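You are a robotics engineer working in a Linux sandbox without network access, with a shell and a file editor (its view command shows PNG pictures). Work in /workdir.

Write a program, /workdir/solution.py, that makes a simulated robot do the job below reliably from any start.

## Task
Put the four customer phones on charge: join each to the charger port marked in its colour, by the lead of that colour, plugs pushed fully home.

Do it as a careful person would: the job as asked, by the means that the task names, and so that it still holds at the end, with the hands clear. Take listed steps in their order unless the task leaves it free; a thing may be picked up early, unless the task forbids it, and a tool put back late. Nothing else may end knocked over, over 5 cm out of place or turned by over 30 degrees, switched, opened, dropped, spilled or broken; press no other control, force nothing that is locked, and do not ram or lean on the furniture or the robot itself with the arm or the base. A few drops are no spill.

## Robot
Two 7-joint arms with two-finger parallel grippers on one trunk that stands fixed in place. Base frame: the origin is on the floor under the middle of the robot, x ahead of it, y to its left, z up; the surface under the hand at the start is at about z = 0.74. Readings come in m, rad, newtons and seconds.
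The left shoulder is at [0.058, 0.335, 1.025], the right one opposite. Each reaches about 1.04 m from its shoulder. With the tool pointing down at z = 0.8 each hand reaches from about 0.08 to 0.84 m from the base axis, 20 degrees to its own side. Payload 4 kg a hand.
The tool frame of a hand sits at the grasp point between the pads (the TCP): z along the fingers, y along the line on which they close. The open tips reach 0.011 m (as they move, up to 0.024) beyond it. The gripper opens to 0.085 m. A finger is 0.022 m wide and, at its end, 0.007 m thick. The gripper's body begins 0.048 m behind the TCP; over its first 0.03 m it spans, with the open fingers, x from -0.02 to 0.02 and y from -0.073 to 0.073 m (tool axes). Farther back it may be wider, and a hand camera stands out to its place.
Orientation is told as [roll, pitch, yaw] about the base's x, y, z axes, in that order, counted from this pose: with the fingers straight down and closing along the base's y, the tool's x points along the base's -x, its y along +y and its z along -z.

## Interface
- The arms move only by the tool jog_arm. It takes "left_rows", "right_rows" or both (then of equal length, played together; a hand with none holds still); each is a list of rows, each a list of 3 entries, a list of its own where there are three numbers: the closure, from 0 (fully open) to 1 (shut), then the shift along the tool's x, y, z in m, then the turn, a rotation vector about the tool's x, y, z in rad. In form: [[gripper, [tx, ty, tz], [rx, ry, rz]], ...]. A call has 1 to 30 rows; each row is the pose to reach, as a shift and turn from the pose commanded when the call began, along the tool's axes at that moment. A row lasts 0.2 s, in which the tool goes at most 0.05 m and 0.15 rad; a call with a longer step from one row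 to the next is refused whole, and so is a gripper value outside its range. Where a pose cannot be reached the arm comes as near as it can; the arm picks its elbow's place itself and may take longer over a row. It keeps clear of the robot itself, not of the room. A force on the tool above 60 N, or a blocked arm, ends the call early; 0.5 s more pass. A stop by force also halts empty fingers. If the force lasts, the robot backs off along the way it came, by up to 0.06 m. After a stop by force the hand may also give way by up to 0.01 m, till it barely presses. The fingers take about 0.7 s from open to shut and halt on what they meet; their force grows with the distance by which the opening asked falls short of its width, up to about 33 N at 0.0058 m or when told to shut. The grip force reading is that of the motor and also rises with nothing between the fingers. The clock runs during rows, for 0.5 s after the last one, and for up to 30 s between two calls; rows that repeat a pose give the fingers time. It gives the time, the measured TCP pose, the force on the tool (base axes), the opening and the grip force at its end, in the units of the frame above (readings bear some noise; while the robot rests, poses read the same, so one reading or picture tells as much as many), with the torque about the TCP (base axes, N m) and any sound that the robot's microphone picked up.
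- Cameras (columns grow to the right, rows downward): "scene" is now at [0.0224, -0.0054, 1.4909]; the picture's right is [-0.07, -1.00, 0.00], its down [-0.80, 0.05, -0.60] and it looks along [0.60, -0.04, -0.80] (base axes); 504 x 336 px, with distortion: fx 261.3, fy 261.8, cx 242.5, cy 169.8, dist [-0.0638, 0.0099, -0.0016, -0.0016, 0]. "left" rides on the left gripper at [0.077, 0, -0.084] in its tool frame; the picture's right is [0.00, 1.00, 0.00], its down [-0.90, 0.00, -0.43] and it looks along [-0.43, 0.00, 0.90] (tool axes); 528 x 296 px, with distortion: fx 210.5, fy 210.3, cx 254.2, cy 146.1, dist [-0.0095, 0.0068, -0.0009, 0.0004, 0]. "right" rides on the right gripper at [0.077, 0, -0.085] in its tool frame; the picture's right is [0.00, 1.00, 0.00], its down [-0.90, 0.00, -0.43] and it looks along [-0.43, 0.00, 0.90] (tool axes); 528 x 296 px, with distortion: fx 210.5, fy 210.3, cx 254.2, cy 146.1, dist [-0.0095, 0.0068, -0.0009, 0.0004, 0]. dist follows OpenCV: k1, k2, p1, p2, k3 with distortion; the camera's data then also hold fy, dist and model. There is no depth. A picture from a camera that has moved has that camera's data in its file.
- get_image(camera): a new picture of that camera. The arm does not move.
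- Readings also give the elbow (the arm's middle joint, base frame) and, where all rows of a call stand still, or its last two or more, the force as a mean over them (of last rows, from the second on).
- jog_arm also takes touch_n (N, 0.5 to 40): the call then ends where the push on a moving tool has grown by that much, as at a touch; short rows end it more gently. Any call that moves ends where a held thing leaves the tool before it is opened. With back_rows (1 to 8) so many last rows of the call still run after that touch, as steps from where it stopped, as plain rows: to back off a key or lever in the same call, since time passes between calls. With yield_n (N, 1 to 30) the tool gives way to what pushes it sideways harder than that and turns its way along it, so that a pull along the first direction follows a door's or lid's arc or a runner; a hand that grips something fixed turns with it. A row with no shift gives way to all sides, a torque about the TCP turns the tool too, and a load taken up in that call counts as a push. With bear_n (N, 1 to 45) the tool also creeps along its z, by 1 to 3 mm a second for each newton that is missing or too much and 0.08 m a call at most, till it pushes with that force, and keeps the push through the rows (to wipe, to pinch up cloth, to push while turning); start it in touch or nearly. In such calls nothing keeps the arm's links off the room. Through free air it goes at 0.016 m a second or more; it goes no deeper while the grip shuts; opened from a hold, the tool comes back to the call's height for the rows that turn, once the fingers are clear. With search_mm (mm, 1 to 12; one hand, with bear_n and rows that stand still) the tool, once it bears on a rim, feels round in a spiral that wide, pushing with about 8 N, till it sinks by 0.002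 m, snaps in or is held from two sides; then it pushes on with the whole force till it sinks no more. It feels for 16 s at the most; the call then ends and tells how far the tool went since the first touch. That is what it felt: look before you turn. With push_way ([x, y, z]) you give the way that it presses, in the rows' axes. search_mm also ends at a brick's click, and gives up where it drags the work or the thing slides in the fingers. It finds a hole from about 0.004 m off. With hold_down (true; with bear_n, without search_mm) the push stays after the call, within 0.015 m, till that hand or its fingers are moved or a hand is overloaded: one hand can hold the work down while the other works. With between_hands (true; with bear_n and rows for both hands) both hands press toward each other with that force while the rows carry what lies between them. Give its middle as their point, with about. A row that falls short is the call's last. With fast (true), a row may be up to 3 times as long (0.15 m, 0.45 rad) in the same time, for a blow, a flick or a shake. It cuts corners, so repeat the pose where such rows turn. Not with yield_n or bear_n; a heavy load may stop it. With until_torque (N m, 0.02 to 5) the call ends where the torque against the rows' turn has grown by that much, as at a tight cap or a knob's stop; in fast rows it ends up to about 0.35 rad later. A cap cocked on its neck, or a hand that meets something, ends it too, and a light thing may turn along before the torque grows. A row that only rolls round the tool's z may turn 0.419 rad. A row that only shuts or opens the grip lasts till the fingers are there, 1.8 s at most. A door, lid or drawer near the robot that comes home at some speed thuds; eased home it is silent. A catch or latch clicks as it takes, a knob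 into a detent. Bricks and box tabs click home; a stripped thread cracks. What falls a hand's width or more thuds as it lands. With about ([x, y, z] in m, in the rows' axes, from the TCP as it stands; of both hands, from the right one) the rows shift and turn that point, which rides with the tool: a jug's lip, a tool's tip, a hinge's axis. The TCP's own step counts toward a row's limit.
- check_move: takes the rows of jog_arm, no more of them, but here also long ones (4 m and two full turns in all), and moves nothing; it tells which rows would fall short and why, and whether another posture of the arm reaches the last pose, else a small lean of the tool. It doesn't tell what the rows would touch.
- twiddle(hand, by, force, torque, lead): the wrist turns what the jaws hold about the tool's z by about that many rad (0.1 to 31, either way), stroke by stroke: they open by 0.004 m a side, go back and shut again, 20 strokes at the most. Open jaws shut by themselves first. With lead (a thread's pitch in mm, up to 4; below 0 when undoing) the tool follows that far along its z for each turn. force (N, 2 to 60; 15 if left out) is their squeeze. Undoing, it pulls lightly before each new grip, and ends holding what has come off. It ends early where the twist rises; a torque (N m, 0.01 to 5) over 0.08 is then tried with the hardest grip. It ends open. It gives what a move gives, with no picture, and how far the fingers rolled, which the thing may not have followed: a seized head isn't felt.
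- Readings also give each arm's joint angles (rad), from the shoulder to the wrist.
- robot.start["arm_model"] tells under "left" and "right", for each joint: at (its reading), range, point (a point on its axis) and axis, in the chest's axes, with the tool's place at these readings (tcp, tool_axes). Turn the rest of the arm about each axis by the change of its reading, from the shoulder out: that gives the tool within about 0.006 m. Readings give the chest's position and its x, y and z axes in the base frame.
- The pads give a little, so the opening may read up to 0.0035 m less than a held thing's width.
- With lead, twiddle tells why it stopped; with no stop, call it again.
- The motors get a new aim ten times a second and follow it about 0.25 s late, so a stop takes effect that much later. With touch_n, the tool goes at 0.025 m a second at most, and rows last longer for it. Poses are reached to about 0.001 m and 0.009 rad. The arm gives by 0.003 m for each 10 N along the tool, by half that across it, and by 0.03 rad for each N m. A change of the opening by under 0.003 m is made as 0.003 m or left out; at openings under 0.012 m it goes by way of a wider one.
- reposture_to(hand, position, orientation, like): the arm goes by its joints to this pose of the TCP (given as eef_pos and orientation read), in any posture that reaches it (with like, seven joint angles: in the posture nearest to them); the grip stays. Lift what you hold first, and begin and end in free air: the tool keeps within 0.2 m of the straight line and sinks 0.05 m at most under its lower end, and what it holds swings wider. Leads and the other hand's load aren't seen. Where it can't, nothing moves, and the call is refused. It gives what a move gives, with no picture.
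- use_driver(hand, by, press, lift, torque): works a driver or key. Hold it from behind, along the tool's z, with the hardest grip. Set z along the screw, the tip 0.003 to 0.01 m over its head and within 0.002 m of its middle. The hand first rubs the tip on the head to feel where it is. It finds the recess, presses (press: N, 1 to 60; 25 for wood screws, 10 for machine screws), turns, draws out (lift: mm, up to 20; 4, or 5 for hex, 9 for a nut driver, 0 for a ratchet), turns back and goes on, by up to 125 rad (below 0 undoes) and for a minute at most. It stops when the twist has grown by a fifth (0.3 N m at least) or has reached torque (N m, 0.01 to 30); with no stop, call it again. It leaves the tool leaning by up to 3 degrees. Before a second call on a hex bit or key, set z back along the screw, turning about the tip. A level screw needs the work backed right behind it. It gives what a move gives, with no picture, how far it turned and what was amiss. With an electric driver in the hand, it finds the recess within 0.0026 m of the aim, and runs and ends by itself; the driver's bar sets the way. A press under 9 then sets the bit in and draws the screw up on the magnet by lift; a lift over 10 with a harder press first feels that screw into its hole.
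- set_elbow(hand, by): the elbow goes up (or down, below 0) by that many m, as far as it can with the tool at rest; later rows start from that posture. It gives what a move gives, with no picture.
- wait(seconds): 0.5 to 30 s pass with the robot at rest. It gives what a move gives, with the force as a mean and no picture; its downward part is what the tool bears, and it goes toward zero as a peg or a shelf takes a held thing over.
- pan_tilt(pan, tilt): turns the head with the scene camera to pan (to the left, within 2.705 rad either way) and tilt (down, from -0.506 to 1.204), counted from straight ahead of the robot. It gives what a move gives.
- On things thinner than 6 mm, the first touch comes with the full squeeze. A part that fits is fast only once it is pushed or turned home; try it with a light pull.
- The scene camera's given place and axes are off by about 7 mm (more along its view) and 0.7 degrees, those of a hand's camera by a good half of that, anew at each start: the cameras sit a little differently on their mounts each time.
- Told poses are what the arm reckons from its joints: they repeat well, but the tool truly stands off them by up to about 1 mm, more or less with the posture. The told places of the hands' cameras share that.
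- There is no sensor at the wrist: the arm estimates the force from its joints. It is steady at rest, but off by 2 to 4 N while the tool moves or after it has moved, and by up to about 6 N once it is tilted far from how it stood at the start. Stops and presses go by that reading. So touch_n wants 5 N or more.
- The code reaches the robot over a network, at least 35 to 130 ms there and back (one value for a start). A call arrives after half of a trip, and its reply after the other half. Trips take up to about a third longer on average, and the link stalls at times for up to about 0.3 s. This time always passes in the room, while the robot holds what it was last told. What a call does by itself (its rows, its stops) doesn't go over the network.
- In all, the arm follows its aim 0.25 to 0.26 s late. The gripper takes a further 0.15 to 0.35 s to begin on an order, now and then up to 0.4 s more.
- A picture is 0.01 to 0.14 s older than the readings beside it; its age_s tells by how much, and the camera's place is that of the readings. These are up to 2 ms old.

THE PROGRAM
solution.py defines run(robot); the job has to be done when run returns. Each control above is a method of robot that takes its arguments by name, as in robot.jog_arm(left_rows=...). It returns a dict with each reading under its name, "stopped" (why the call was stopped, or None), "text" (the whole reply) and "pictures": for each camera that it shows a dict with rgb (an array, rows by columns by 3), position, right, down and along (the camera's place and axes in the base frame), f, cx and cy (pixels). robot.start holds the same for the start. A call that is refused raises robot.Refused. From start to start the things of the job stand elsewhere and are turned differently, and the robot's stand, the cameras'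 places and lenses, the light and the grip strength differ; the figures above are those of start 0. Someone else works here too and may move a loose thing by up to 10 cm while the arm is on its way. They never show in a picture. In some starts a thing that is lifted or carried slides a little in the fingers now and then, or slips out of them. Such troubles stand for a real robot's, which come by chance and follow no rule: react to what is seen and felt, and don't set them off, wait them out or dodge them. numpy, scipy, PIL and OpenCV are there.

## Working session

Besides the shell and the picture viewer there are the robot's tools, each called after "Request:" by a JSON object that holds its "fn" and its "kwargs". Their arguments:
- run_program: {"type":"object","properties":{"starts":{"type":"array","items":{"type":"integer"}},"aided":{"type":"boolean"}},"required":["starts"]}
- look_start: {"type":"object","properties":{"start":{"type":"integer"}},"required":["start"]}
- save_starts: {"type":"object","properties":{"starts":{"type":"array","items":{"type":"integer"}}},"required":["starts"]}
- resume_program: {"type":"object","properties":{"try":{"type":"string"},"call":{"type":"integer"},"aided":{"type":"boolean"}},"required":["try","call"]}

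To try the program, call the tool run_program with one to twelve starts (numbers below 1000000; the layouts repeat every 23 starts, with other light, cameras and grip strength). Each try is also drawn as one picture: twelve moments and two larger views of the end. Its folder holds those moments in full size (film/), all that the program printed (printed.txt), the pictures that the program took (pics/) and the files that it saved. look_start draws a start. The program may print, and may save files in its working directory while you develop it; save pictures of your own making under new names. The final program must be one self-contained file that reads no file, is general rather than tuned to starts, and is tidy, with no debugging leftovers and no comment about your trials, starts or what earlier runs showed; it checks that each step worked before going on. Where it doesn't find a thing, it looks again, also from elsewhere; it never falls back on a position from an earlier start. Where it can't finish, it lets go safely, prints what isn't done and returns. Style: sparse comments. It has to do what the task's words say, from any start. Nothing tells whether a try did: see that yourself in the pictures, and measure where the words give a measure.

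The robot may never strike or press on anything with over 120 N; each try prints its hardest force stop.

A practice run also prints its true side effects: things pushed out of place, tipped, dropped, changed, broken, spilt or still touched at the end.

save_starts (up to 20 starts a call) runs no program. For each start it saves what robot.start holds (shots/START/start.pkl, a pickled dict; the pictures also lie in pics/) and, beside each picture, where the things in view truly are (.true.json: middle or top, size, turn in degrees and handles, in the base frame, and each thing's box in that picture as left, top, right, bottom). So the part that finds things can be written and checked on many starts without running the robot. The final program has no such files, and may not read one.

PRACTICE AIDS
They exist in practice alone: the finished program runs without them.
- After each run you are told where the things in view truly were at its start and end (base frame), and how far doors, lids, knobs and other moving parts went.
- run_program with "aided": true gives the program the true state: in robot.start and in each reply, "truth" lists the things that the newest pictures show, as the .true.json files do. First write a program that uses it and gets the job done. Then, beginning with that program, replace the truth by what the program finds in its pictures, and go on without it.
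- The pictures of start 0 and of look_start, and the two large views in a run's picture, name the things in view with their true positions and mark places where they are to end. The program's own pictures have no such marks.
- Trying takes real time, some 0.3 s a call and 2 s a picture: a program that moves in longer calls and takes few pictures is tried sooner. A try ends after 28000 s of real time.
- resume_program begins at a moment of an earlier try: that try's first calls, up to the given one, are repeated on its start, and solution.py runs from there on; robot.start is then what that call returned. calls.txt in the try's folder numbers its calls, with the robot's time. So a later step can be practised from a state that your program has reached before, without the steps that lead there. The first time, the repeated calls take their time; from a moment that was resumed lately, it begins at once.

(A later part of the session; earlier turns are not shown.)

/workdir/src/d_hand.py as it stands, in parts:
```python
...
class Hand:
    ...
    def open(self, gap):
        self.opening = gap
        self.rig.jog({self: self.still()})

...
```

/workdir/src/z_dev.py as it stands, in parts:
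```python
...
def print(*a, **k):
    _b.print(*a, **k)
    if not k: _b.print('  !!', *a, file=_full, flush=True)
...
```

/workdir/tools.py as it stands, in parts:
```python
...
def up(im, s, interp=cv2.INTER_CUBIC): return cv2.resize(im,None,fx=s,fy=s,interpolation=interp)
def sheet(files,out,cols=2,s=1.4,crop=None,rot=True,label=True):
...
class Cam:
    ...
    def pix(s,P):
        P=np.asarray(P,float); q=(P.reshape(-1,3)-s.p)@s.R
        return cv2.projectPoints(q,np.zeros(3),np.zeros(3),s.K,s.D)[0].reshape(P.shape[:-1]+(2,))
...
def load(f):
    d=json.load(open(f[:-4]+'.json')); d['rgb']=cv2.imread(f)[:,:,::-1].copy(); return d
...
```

View /workdir/v/a.png

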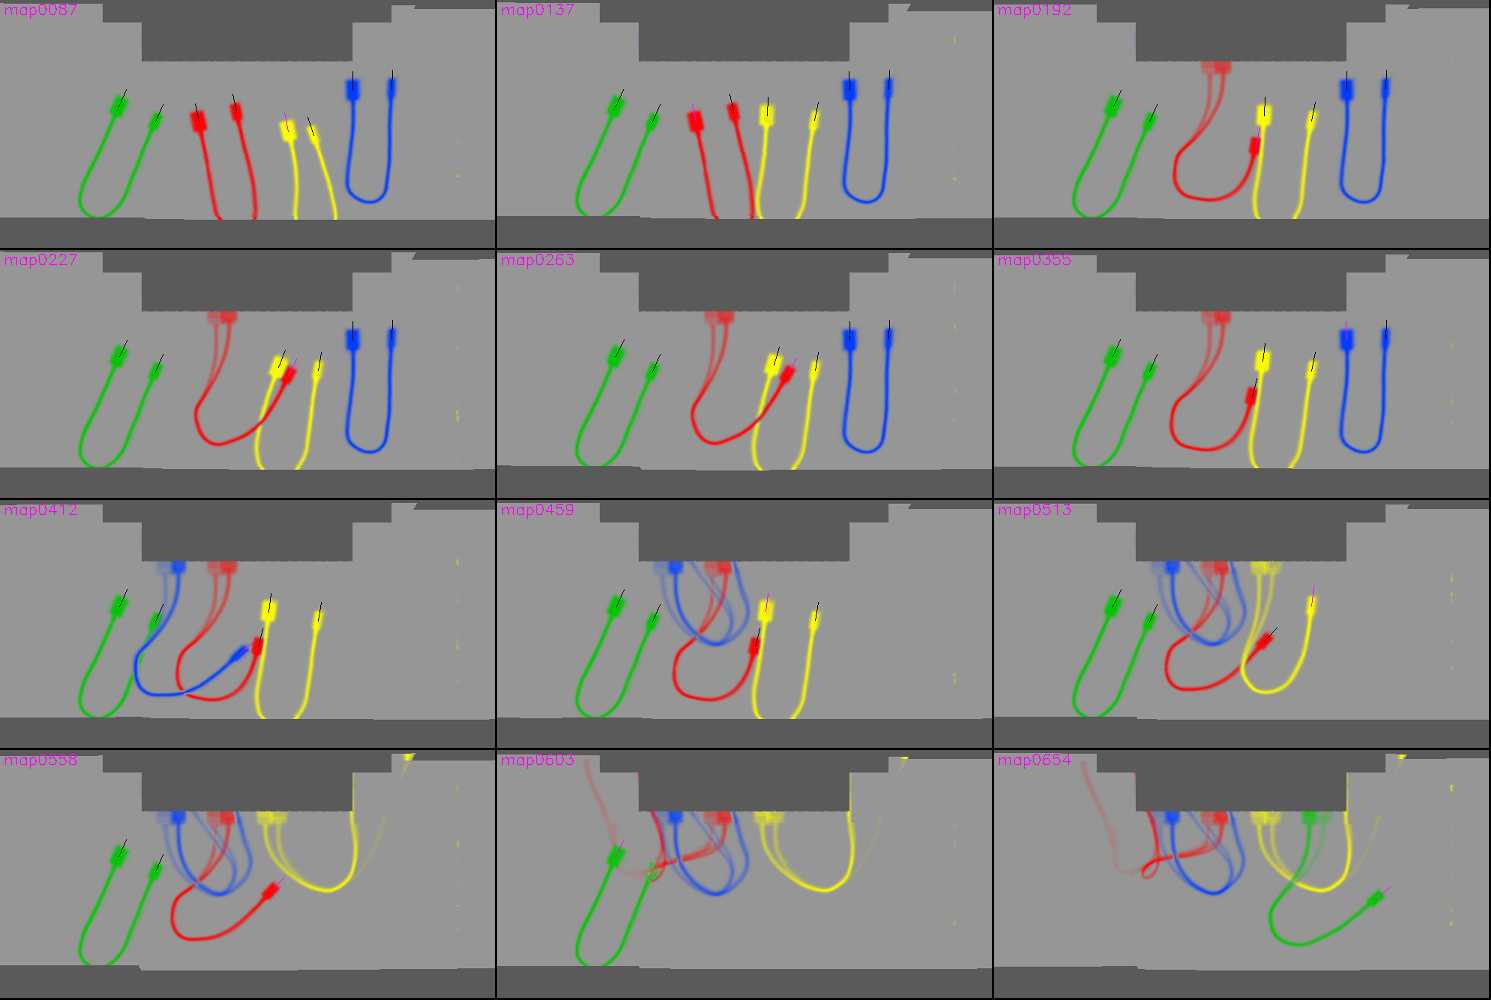

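```bash
cd /workdir && cat > t14.py <<'E'
import json,glob,pickle,numpy as np
np.set_printoptions(precision=2,suppress=True,linewidth=200)
names={}
for s in range(23):
    T={}
    for f in glob.glob(f'shots/{s}/pics/*.true.json'):
        d=json.load(open(f))
        for t in (d if isinstance(d,list) else d.get('things',d)): T[t['name']]=t
    st=pickle.load(open(f'shots/{s}/start.pkl','rb'))
    ch=[t for n,t in T.items() if 'charger' in n and 'port' not in n]
    ph=[t['centre'][1] for n,t in T.items() if 'phone' in n and n.split()[0] in('red','yellow','blue','green')]
    y0=None
    for n,t in T.items():
        if n.startswith('red') and 'phone' in n: y0=t['centre'][1]-0.141
        if n.startswith('yellow') and 'phone' in n: y0=t['centre'][1]+0.141
    if y0 is None: print(s,list(T)); continue
    row=[]
    for n in ['green wide plug','green small plug','red wide plug','red small plug','yellow wide plug','yellow pin plug','blue wide plug','blue pin plug']:
        t=T.get(n); row.append('%3.0f,%4.0f'%(t['centre'][0]*1000,(t['centre'][1]-y0)*1000) if t else '   -    ')
    near=[]
    for n,t in T.items():
        if any(w in n for w in('plug','lead','phone','charger','port')) and n.split()[0] in('red','yellow','blue','green'): continue
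        c=t.get('centre') or t.get('top'); 
        if c and 0.3<c[0]<0.7 and abs(c[1]-y0)<0.45: near.append('%s(%.2f,%.2f s%.2f)'%(n[:12],c[0],c[1]-y0,max(t.get('size',[0])[:2])))
    print(s,'%.2f'%y0,' | '.join(row),near[:4])
    if s<8: print('     ',np.array(st['left_joint angles']),np.array(st['right_joint angles']))
E
python t14.py | cut -c1-260
```

```text
0 ['green charging lead', 'green wide plug', 'green small plug', 'red charging lead', 'red wide plug', 'red small plug', 'yellow charging lead', 'yellow wide plug', 'yellow pin plug', 'blue charging lead', 'blue wide plug', 'blue pin plug', 'inner frame', 'tea
1 0.00 570, 216 | 598, 172 | 557,  91 | 558,  39 | 555, -12 | 549, -64 | 542,-157 | 531,-208 ['inner frame(0.48,0.39 s0.11)', 'teal battery(0.57,0.39 s0.05)', 'frame rest(0.57,0.39 s0.24)']
      [-0.04  0.52 -0.6   1.42  0.29  1.29  2.56] [-0.3   0.52 -0.84  1.55  0.4   1.25  2.54]
2 ['green charging lead', 'green wide plug', 'green small plug', 'red charging lead', 'red wide plug', 'red small plug', 'yellow charging lead', 'yellow wide plug', 'yellow pin plug', 'blue charging lead', 'blue wide plug', 'blue pin plug', 'inner frame', 'tea
3 0.00 594, 170 | 574, 122 | 575,  65 | 586,  15 | 563, -54 | 560, -87 | 617,-140 | 621,-191 ['inner frame(0.48,0.39 s0.11)', 'teal battery(0.57,0.39 s0.05)', 'frame rest(0.57,0.39 s0.24)']
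      [-0.14  0.55 -0.81  1.33  0.39  1.42  2.49] [-0.46  0.52 -1.12  1.4   0.47  1.51  2.51]
4 ['green charging lead', 'green wide plug', 'green small plug', 'red charging lead', 'red wide plug', 'red small plug', 'yellow charging lead', 'yellow wide plug', 'yellow pin plug', 'blue charging lead', 'blue wide plug', 'blue pin plug', 'inner frame', 'tea
5 -0.10 505, 160 | 503, 108 | 596, 109 | 620,  63 | 563, -23 | 544, -71 | 535,-111 | 532,-163 ['inner frame(0.48,0.39 s0.11)', 'teal battery(0.57,0.39 s0.05)']
      [-0.02  0.38 -0.75  1.4   0.26  1.47  2.42] [ 0.52  0.45  0.93  1.55 -0.37  1.33 -2.68]
6 ['green charging lead', 'green wide plug', 'green small plug', 'red charging lead', 'red wide plug', 'red small plug', 'yellow charging lead', 'yellow wide plug', 'yellow pin plug', 'blue charging lead', 'blue wide plug', 'blue pin plug', 'inner frame', 'tea
7 ['green charging lead', 'green wide plug', 'green small plug', 'red charging lead', 'red wide plug', 'red small plug', 'yellow charging lead', 'yellow wide plug', 'yellow pin plug', 'blue charging lead', 'blue wide plug', 'blue pin plug', 'inner frame', 'tea
8 0.00 506, 107 | 515,  56 | 609, 126 | 608,  74 | 573,  -7 | 592, -56 | 575,-179 | 608,-219 ['inner frame(0.48,0.39 s0.11)', 'teal battery(0.57,0.39 s0.05)', 'frame rest(0.57,0.39 s0.24)']
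9 ['green charging lead', 'green wide plug', 'green small plug', 'red charging lead', 'red wide plug', 'red small plug', 'yellow charging lead', 'yellow wide plug', 'yellow pin plug', 'blue charging lead', 'blue wide plug', 'blue pin plug', 'inner frame', 'tea
10 0.00 516, 116 | 531,  66 | 604, 112 | 600,  60 | 586, -28 | 606, -76 | 593,-149 | 616,-196 ['inner frame(0.48,0.39 s0.11)']
11 0.00 613, 206 | 603, 155 | 587,  86 | 584,  34 | 561,  -5 | 555, -57 | 605,-108 | 628,-155 ['inner frame(0.48,0.39 s0.11)', 'teal battery(0.57,0.39 s0.05)', 'frame rest(0.57,0.39 s0.24)']
12 ['green charging lead', 'green wide plug', 'green small plug', 'red charging lead', 'red wide plug', 'red small plug', 'yellow charging lead', 'yellow wide plug', 'yellow pin plug', 'blue charging lead', 'blue wide plug', 'blue pin plug', 'inner frame', 'te
13 0.00 587, 238 | 619, 197 | 549,  79 | 575,  34 | 550, -24 | 570, -72 | 544,-144 | 577,-184 ['inner frame(0.48,0.39 s0.11)', 'teal battery(0.57,0.39 s0.05)', 'frame rest(0.57,0.39 s0.24)']
14 ['green charging lead', 'green wide plug', 'green small plug', 'red charging lead', 'red wide plug', 'red small plug', 'yellow charging lead', 'yellow wide plug', 'yellow pin plug', 'blue charging lead', 'blue wide plug', 'blue pin plug', 'inner frame', 'te
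15 ['green charging lead', 'green wide plug', 'green small plug', 'red charging lead', 'red wide plug', 'red small plug', 'yellow charging lead', 'yellow wide plug', 'yellow pin plug', 'blue charging lead', 'blue wide plug', 'blue pin plug', 'inner frame', 'te
16 ['green charging lead', 'green wide plug', 'green small plug', 'red charging lead', 'red wide plug', 'red small plug', 'yellow charging lead', 'yellow wide plug', 'yellow pin plug', 'blue charging lead', 'blue wide plug', 'blue pin plug', 'inner frame', 'te
17 ['green charging lead', 'green wide plug', 'green small plug', 'red charging lead', 'red wide plug', 'red small plug', 'yellow charging lead', 'yellow wide plug', 'yellow pin plug', 'blue charging lead', 'blue wide plug', 'blue pin plug', 'inner frame', 'te
18 ['green charging lead', 'green wide plug', 'green small plug', 'red charging lead', 'red wide plug', 'red small plug', 'yellow charging lead', 'yellow wide plug', 'yellow pin plug', 'blue charging lead', 'blue wide plug', 'blue pin plug', 'inner frame', 'te
19 0.00 599, 180 | 570, 137 | 580,  41 | 600,  -7 | 573, -54 | 544, -97 | 648,-198 | 657,-249 ['inner frame(0.48,0.39 s0.11)', 'teal battery(0.57,0.39 s0.05)']
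20 0.05 634, 176 | 622, 125 | 588,  60 | 568,  12 | 547, -49 | 562, -99 | 559,-142 | 569,-193 ['inner frame(0.48,0.39 s0.11)', 'teal battery(0.57,0.39 s0.05)', 'frame rest(0.57,0.39 s0.24)']
21 ['green charging lead', 'green wide plug', 'green small plug', 'red charging lead', 'red wide plug', 'red small plug', 'yellow charging lead', 'yellow wide plug', 'yellow pin plug', 'blue charging lead', 'blue wide plug', 'blue pin plug', 'inner frame', 'te
22 ['green charging lead', 'green wide plug', 'green small plug', 'red charging lead', 'red wide plug', 'red small plug', 'yellow charging lead', 'yellow wide plug', 'yellow pin plug', 'blue charging lead', 'blue wide plug', 'blue pin plug', 'inner frame', 'te
```

```bash
cd /workdir && for s in 0 2 4 7; do echo == $s; grep -E "choose|lay|set_down|!!|STOP|again|LOOSE" runs/025_start$s/full.txt | sed -E 's/ \| [a-z]{2}:.*//; s/ +/ /g' | cut -c1-120; done; head -c 1500 runs/025_start5/calls.txt
```

```text
== 0
 89 choose yellow wide [562.7 -18.8 746.8] yaw 32 crowd 0.00
 105 lay [ 585. -101.5 759.4]
 143 choose yellow pin [596.1 -95.4 747.4] yaw -10 crowd 0.00
 187 choose red wide [593.6 80. 748.3] yaw -10 crowd 0.00
 203 lay [534.9 -39.9 759.4]
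 243 choose red small [548. -50.3 748. ] yaw -43 crowd 0.00
 289 choose blue wide [ 586.9 -175.7 747.5] yaw -16 crowd 0.00
 301 lay [569.8 24. 759.4]
 341 choose blue pin [564.1 -3.4 748. ] yaw -37 crowd 0.00
 386 choose green wide [631.1 245.4 749.3] yaw 26 crowd 0.00
 398 lay [ 535.2 -165. 759.4]
 442 choose green small [ 541.2 -177.1 742.7] yaw -48 crowd 0.00
 !! 485 end todo set() tries 8 8 []
== 2
 88 choose yellow wide [595.6 -8.6 744. ] yaw 5 crowd 0.00
 107 lay [ 582.3 -100.6 757.9]
 !! the yellow wide plug has shifted in the fingers
 122 set_down right [582.5 -30.6 757.9]
 142 choose red wide [587.6 106.5 743.5] yaw 8 crowd 0.00
 159 lay [ 557.2 -119.9 757.9]
 198 choose red small [ 551.3 -134.9 743. ] yaw -54 crowd 0.00
 248 choose blue wide [ 594. -156.8 743.4] yaw 19 crowd 0.00
 263 lay [567.7 24.4 757.9]
 305 choose blue pin [564.6 -1.7 744.6] yaw -36 crowd 0.00
 356 choose yellow wide [584.6 -31. 744. ] yaw -2 crowd 0.00
 371 lay [ 582.3 -100.6 757.9]
 411 choose yellow pin [592.2 -96.2 744. ] yaw -9 crowd 0.00
 456 choose green wide [644.6 214.3 741.8] yaw -22 crowd 0.00
 469 lay [ 537.1 -165.1 757.9]
 516 choose green small [ 547.7 -177.9 740.3] yaw -43 crowd 0.00
 530 STOP right [ 539.4 -171.4 841.5] [-0.1 -0.6 -1.5] gap 0.0 stopped in row 7 (right hand): the held thing left the to
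 !! the right hand was stopped: stopped in row 7 (right hand): the held thing left the tool; the commanded pose is now t
 543 choose green small [ 553.3 -195.2 739.8] yaw -48 crowd 0.00
 !! 590 end todo set() tries 10 8 []
== 4
 94 choose yellow wide [589. -67.5 746. ] yaw -8 crowd 0.12
 112 gripped gap 16.0 true [-1.1 -0.2 0.9] p1 ends [-0. 2.8] LOOSE
 112 set_down right [548.3 34.5 759. ]
 135 choose red wide [599.5 21.7 745.2] yaw 33 crowd 0.00
 152 lay [583.7 -74.4 759. ]
 194 choose red small [600.4 -78.4 744.3] yaw -7 crowd 0.00
 246 choose blue wide [ 623.9 -220.1 744.7] yaw -13 crowd 0.00
 262 lay [568.5 -26.5 759. ]
 308 choose blue pin [563.7 -50.1 745.9] yaw -32 crowd 0.00
 358 choose yellow wide [549.2 34. 745.8] yaw 31 crowd 0.08
 373 lay [ 583.9 -151.3 759. ]
 418 choose yellow pin [ 568.2 -167.7 745.2] yaw -31 crowd 0.00
 463 choose green wide [670.4 177.4 742.9] yaw 22 crowd 0.00
 479 lay [ 534.1 -214.4 759. ]
 526 choose green small [ 538.4 -230.3 743.6] yaw -48 crowd 0.00
 !! 575 end todo set() tries 9 8 []
== 7
 87 choose red wide [563.4 131.1 745. ] yaw -3 crowd 0.04
 104 lay [584.1 -63.5 759.6]
 147 choose red small [577.1 -40. 744.7] yaw -29 crowd 0.13
 197 choose yellow wide [592.2 31.8 744.9] yaw -1 crowd 0.00
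 211 lay [584.1 -50.5 759.6]
 252 choose yellow pin [598.1 -43.5 745.4] yaw -9 crowd 0.00
 300 choose green wide [590.8 223.2 745.3] yaw 21 crowd 0.00
 312 lay [ 534.3 -113.7 759.6]
 315 STOP left [578.4 221.1 903.8] [ 2.3 -2.4 -3.1] gap 0.0 stopped in row 6 (left hand): the held thing left the tool; 
 !! the left hand was stopped: stopped in row 6 (left hand): the held thing left the tool; the commanded pose is now the
 330 choose blue wide [ 607.5 -133.9 745.4] yaw 25 crowd 0.00
 346 lay [568.8 74.6 759.6]
 389 choose blue pin [592.8 76.9 745.3] yaw -16 crowd 0.00
 434 choose green wide [596.9 228.9 744.9] yaw 13 crowd 0.00
 447 lay [ 534.3 -113.7 759.6]
 450 STOP left [581.6 227.1 918.4] [ 1.7 -1.1 -2.9] gap 0.0 stopped in row 6 (left hand): the held thing left the tool; 
 !! the left hand was stopped: stopped in row 6 (left hand): the held thing left the tool; the commanded pose is now the
 464 choose green wide [601.1 231.6 745.3] yaw 7 crowd 0.00
 476 lay [ 534.3 -113.7 759.6]
 520 choose green small [ 535.9 -125.7 742.8] yaw -46 crowd 0.00
 !! 563 end todo set() tries 10 8 ['heard: thud', 'heard: thud']
1 2.4 s jog_arm
2 2.5 s get_image
3 2.7 s get_image
4 5.7 s jog_arm
5 9.5 s jog_arm
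6 10.5 s jog_arm
7 10.7 s get_image
8 12.8 s jog_arm
9 12.9 s get_image
10 15.6 s jog_arm
11 15.7 s get_image
12 17.7 s jog_arm
13 17.8 s get_image
14 20.0 s jog_arm
15 20.1 s get_image
16 22.2 s jog_arm
17 22.4 s get_image
18 24.1 s jog_arm
19 24.2 s get_image
20 31.3 s jog_arm
21 34.6 s jog_arm
22 34.7 s get_image
23 36.8 s jog_arm
24 37.0 s get_image
25 39.5 s jog_arm
26 39.6 s get_image
27 41.5 s jog_arm
28 41.6 s get_image
29 43.8 s jog_arm
30 43.9 s get_image
31 46.0 s jog_arm
32 46.1 s get_image
33 47.9 s jog_arm
34 48.1 s get_image
35 54.5 s jog_arm
36 55.5 s jog_arm
37 55.7 s get_image
38 55.9 s get_image
39 57.4 s jog_arm
40 58.4 s jog_arm
41 58.5 s get_image
42 58.8 s get_image
43 61.9 s jog_arm
44 65.5 s jog_arm
45 67.2 s jog_arm
46 69.5 s jog_arm
47 71.1 s jog_arm
48 72.5 s jog_arm
49 75.2 s jog_arm
50 77.5 s jog_arm
51 79.1 s jog_arm
52 81.2 s jog_arm
53 82.8 s jog_arm
54 84.3 s jog_arm
55 87.5 s jog_arm
56 88.5 s jog_arm
57 88.7 s get_image
58 88.9 s get_image
59 90.5 s jog_arm
60 91.5 s jog_arm
61 91.7 s get_image
62 91.9 s get_image
63 95.0 s jog_arm
64 101.7 s check_move
65 101.8 s check_move
66 104.3 s jog_arm
67 104.4 s get_image
68 106.2 s jog_arm
69 106.3 s get_image
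70 107.7 s jog_arm
71 107.8 s get_image
72 109.3 s jog_arm
73 110.4 s jog_arm
74 111.4 s jog_arm
75 113.4 s jog_arm
76 114.9 s jog_arm
77 115.0 s get_image
78 116.5 s jog_arm
79 120.4 s jog_arm
80 123.2 s jog
```

```bash
cd /workdir && cat > t14.py <<'E'
import json,glob,pickle,numpy as np
np.set_printoptions(precision=2,suppress=True,linewidth=200)
for s in range(23):
    T={}
    for f in glob.glob(f'shots/{s}/pics/*.true.json'):
        d=json.load(open(f))
        for t in (d if isinstance(d,list) else d.get('things',d)): T[t['name']]=t
    st=pickle.load(open(f'shots/{s}/start.pkl','rb'))
    y0=T['inner frame']['centre'][1]-0.392
    row=[]
    for n in ['green wide plug','green small plug','red wide plug','red small plug','yellow wide plug','yellow pin plug','blue wide plug','blue pin plug']:
        t=T.get(n); row.append('%3.0f,%4.0f'%(t['centre'][0]*1000,(t['centre'][1]-y0)*1000) if t else '   -    ')
    print('%2d %5.2f'%(s,y0),'|'.join(row),np.array(st['left_joint angles'])[[0,2,6]],np.array(st['right_joint angles'])[[0,2,6]], np.array(st['left_elbow'])[1:],np.array(st['right_elbow'])[1:])
for n,t in T.items():
    c=t.get('centre') or t.get('top')
    if c and 0.25<c[0]<0.9 and abs(c[1]-y0)<0.6: print(n,np.array(c)-[0,y0,0],t.get('size'),t.get('yaw'))
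print([ (j['range']) for j in st['arm_model']['left']['joints']] if 'joints' in st['arm_model']['left'] else st['arm_model']['left'])
E
python t14.py | cut -c1-260
```

```text
 0  0.00 633, 250|657, 203|594,  81|586,  30|563, -18|593, -61|588,-177|577,-228 [-0.42 -0.88  2.63] [-0.36 -1.06  2.45] [0.41 1.41] [-0.42  1.38]
 1  0.00 570, 216|598, 172|557,  91|558,  39|555, -12|549, -64|542,-157|531,-208 [-0.04 -0.6   2.56] [-0.3  -0.84  2.54] [0.34 1.39] [-0.4   1.39]
 2  0.00 645, 215|626, 166|588, 107|597,  56|596,  -8|604, -60|595,-157|615,-205 [-0.52 -1.24  2.43] [-0.24 -0.86  2.53] [0.45 1.38] [-0.38  1.4 ]
 3  0.00 594, 170|574, 122|575,  65|586,  15|563, -54|560, -87|617,-140|621,-191 [-0.14 -0.81  2.49] [-0.46 -1.12  2.51] [0.37 1.39] [-0.43  1.39]
 4 -0.05 671, 228|690, 179|600,  72|629,  29|590, -18|587, -71|625,-171|617,-222 [-0.14 -0.7   2.59] [-0.49 -1.11  2.48] [0.36 1.4 ] [-0.44  1.39]
 5 -0.10 505, 160|503, 108|596, 109|620,  63|563, -23|544, -71|535,-111|532,-163 [-0.02 -0.75  2.42] [ 0.52  0.93 -2.68] [0.34 1.42] [-0.25  1.4 ]
 6  0.05 587, 198|613, 153|616,  51|621,  -1|557, -34|568, -85|566,-151|596,-194 [-0.52 -1.    2.68] [-0.15 -0.79  2.5 ] [0.42 1.41] [-0.36  1.43]
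 7  0.05 591, 174|610, 125|563,  81|559,  30|591, -18|594, -70|607,-184|633,-229 [-0.67 -1.28  2.57] [ 0.14 -0.55  2.44] [0.48 1.38] [-0.32  1.42]
 8  0.00 506, 107|515,  56|609, 126|608,  74|573,  -7|592, -56|575,-179|608,-219 [-0.24 -0.77  2.58] [-0.21 -0.87  2.45] [0.38 1.4 ] [-0.38  1.38]
 9  0.00 608, 200|617, 149|553, 108|571,  61|578, -35|585, -75|612,-164|628,-214 [-0.53 -1.22  2.42] [-0.2  -0.87  2.48] [0.45 1.38] [-0.38  1.39]
10  0.00 516, 116|531,  66|604, 112|600,  60|586, -28|606, -76|593,-149|616,-196 [-0.07 -0.69  2.52] [-0.49 -1.05  2.59] [0.35 1.43] [-0.46  1.35]
11  0.00 613, 206|603, 155|587,  86|584,  34|561,  -5|555, -57|605,-108|628,-155 [-0.07 -0.67  2.54] [-0.33 -0.84  2.62] [0.35 1.39] [-0.4   1.41]
12 -0.10 572, 178|587, 128|612,  69|602,  20|538,   7|539, -45|557,-134|551,-186 [ 0.28 -0.4   2.46] [-0.61 -1.28  2.45] [0.29 1.42] [-0.42  1.42]
13  0.00 587, 238|619, 197|549,  79|575,  34|550, -24|570, -72|544,-144|577,-184 [ 0.03 -0.47  2.64] [-0.4  -1.06  2.47] [0.33 1.43] [-0.42  1.39]
14  0.05 519, 168|545, 123|602,  -9|606, -61|537,   5|530, -47|599,-117|619,-166 [-0.42 -0.82  2.74] [-0.03 -0.69  2.49] [0.39 1.42] [-0.34  1.42]
15  0.00 500, 161|513, 110|615, 109|598,  60|581, -28|597, -78|542,-124|537,-176 [-0.27 -0.81  2.61] [-0.37 -1.03  2.5 ] [0.38 1.41] [-0.41  1.39]
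16  0.00 596, 242|619, 195|532,  68|552,  20|564, -47|570,-100|609,-135|599,-187 [-0.08 -0.68  2.53] [-0.26 -0.93  2.46] [0.35 1.43] [-0.37  1.42]
17  0.00 640, 221|614, 176|580, 113|575,  62|554, -10|557, -62|581,-178|609,-222 [-0.34 -0.97  2.48] [-0.32 -0.85  2.59] [0.41 1.39] [-0.4  1.4]
18  0.00 554, 173|570, 123|621,  80|622,  28|562, -34|554, -85|571,-151|581,-203 [-0.23 -0.95  2.45] [-0.08 -0.7   2.52] [0.39 1.38] [-0.35  1.43]
19  0.00 599, 180|570, 137|580,  41|600,  -7|573, -54|544, -97|648,-198|657,-249 [-0.12 -0.83  2.46] [-0.32 -0.9   2.51] [0.36 1.38] [-0.4   1.39]
20  0.05 634, 176|622, 125|588,  60|568,  12|547, -49|562, -99|559,-142|569,-193 [-0.43 -0.85  2.68] [-0.12 -0.8   2.48] [0.4  1.41] [-0.36  1.38]
21  0.00 545, 177|557, 126|544,  89|549,  41|603, -13|585, -62|590,-146|569,-194 [ 0.04 -0.46  2.63] [-0.33 -0.97  2.48] [0.33 1.43] [-0.38  1.43]
22 -0.10 589, 239|578, 188|556,  75|541,  25|558, -17|564, -68|594,-144|575,-192 [-0.07 -0.72  2.5 ] [-0.69 -1.35  2.51] [0.35 1.39] [-0.47  1.39]
green charging lead [0.5  0.23 0.74] None None
green wide plug [0.59 0.24 0.74] [0.016, 0.008, 0.043] -103.0
green small plug [0.58 0.19 0.74] [0.012, 0.007, 0.036] -103.0
red charging lead [0.46 0.08 0.74] None None
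red wide plug [0.56 0.08 0.74] [0.016, 0.008, 0.043] -108.0
red small plug [0.54 0.03 0.74] [0.012, 0.007, 0.036] -108.0
yellow charging lead [ 0.47 -0.06  0.74] None None
yellow wide plug [ 0.56 -0.02  0.74] [0.016, 0.008, 0.043] -76.0
yellow pin plug [ 0.56 -0.07  0.74] [0.009, 0.009, 0.046] -74.0
blue charging lead [ 0.5  -0.13  0.74] None None
blue wide plug [ 0.59 -0.14  0.74] [0.016, 0.008, 0.043] -115.0
blue pin plug [ 0.57 -0.19  0.74] [0.009, 0.009, 0.046] -116.0
inner frame [0.48 0.39 0.76] [0.112, 0.058, 0.007] -90.0
teal battery [0.57 0.39 0.76] [0.049, 0.038, 0.005] -90.0
frame rest [0.57 0.39 0.75] [0.132, 0.244, 0.02] -90.0
rose gold cover [0.65 0.39 0.76] [0.112, 0.058, 0.005] -90.0
{'at': [-0.07487, 0.54402, -0.71873, 1.33902, 0.35291, 1.38771, 2.50385], 'range': [[-3.05433, 3.05433], [-2.19911, 2.19911], [-3.05433, 3.05433], [0.03491, 2.53073], [-3.05433, 3.05433], [-2.04204, 2.04204], [-3.05433, 3.05433]], 'point': [[0.06, 0.33, -0.128
```

```bash
cd /workdir && cat > t15.py <<'E'
import pickle,numpy as np,cv2
from tools import *
L=pickle.load(open('runs/025_start0/log.pkl','rb'))
ims=[]
for e in L:
    if e['tag'] in('staged','left') and len(ims)<12:
        p=e['pic']; c=Cam(p); uv=c.pix(np.array(e['e'][2][:3])).astype(int)
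        im=p['rgb'][max(0,uv[1]-50):uv[1]+60,uv[0]-55:uv[0]+55,::-1][::-1,::-1]
        ims.append(up(np.ascontiguousarray(im),3))
sheet(ims,'v/a.png',cols=4,s=1,rot=False)
E
python t15.py
```

```text
(no output)
```

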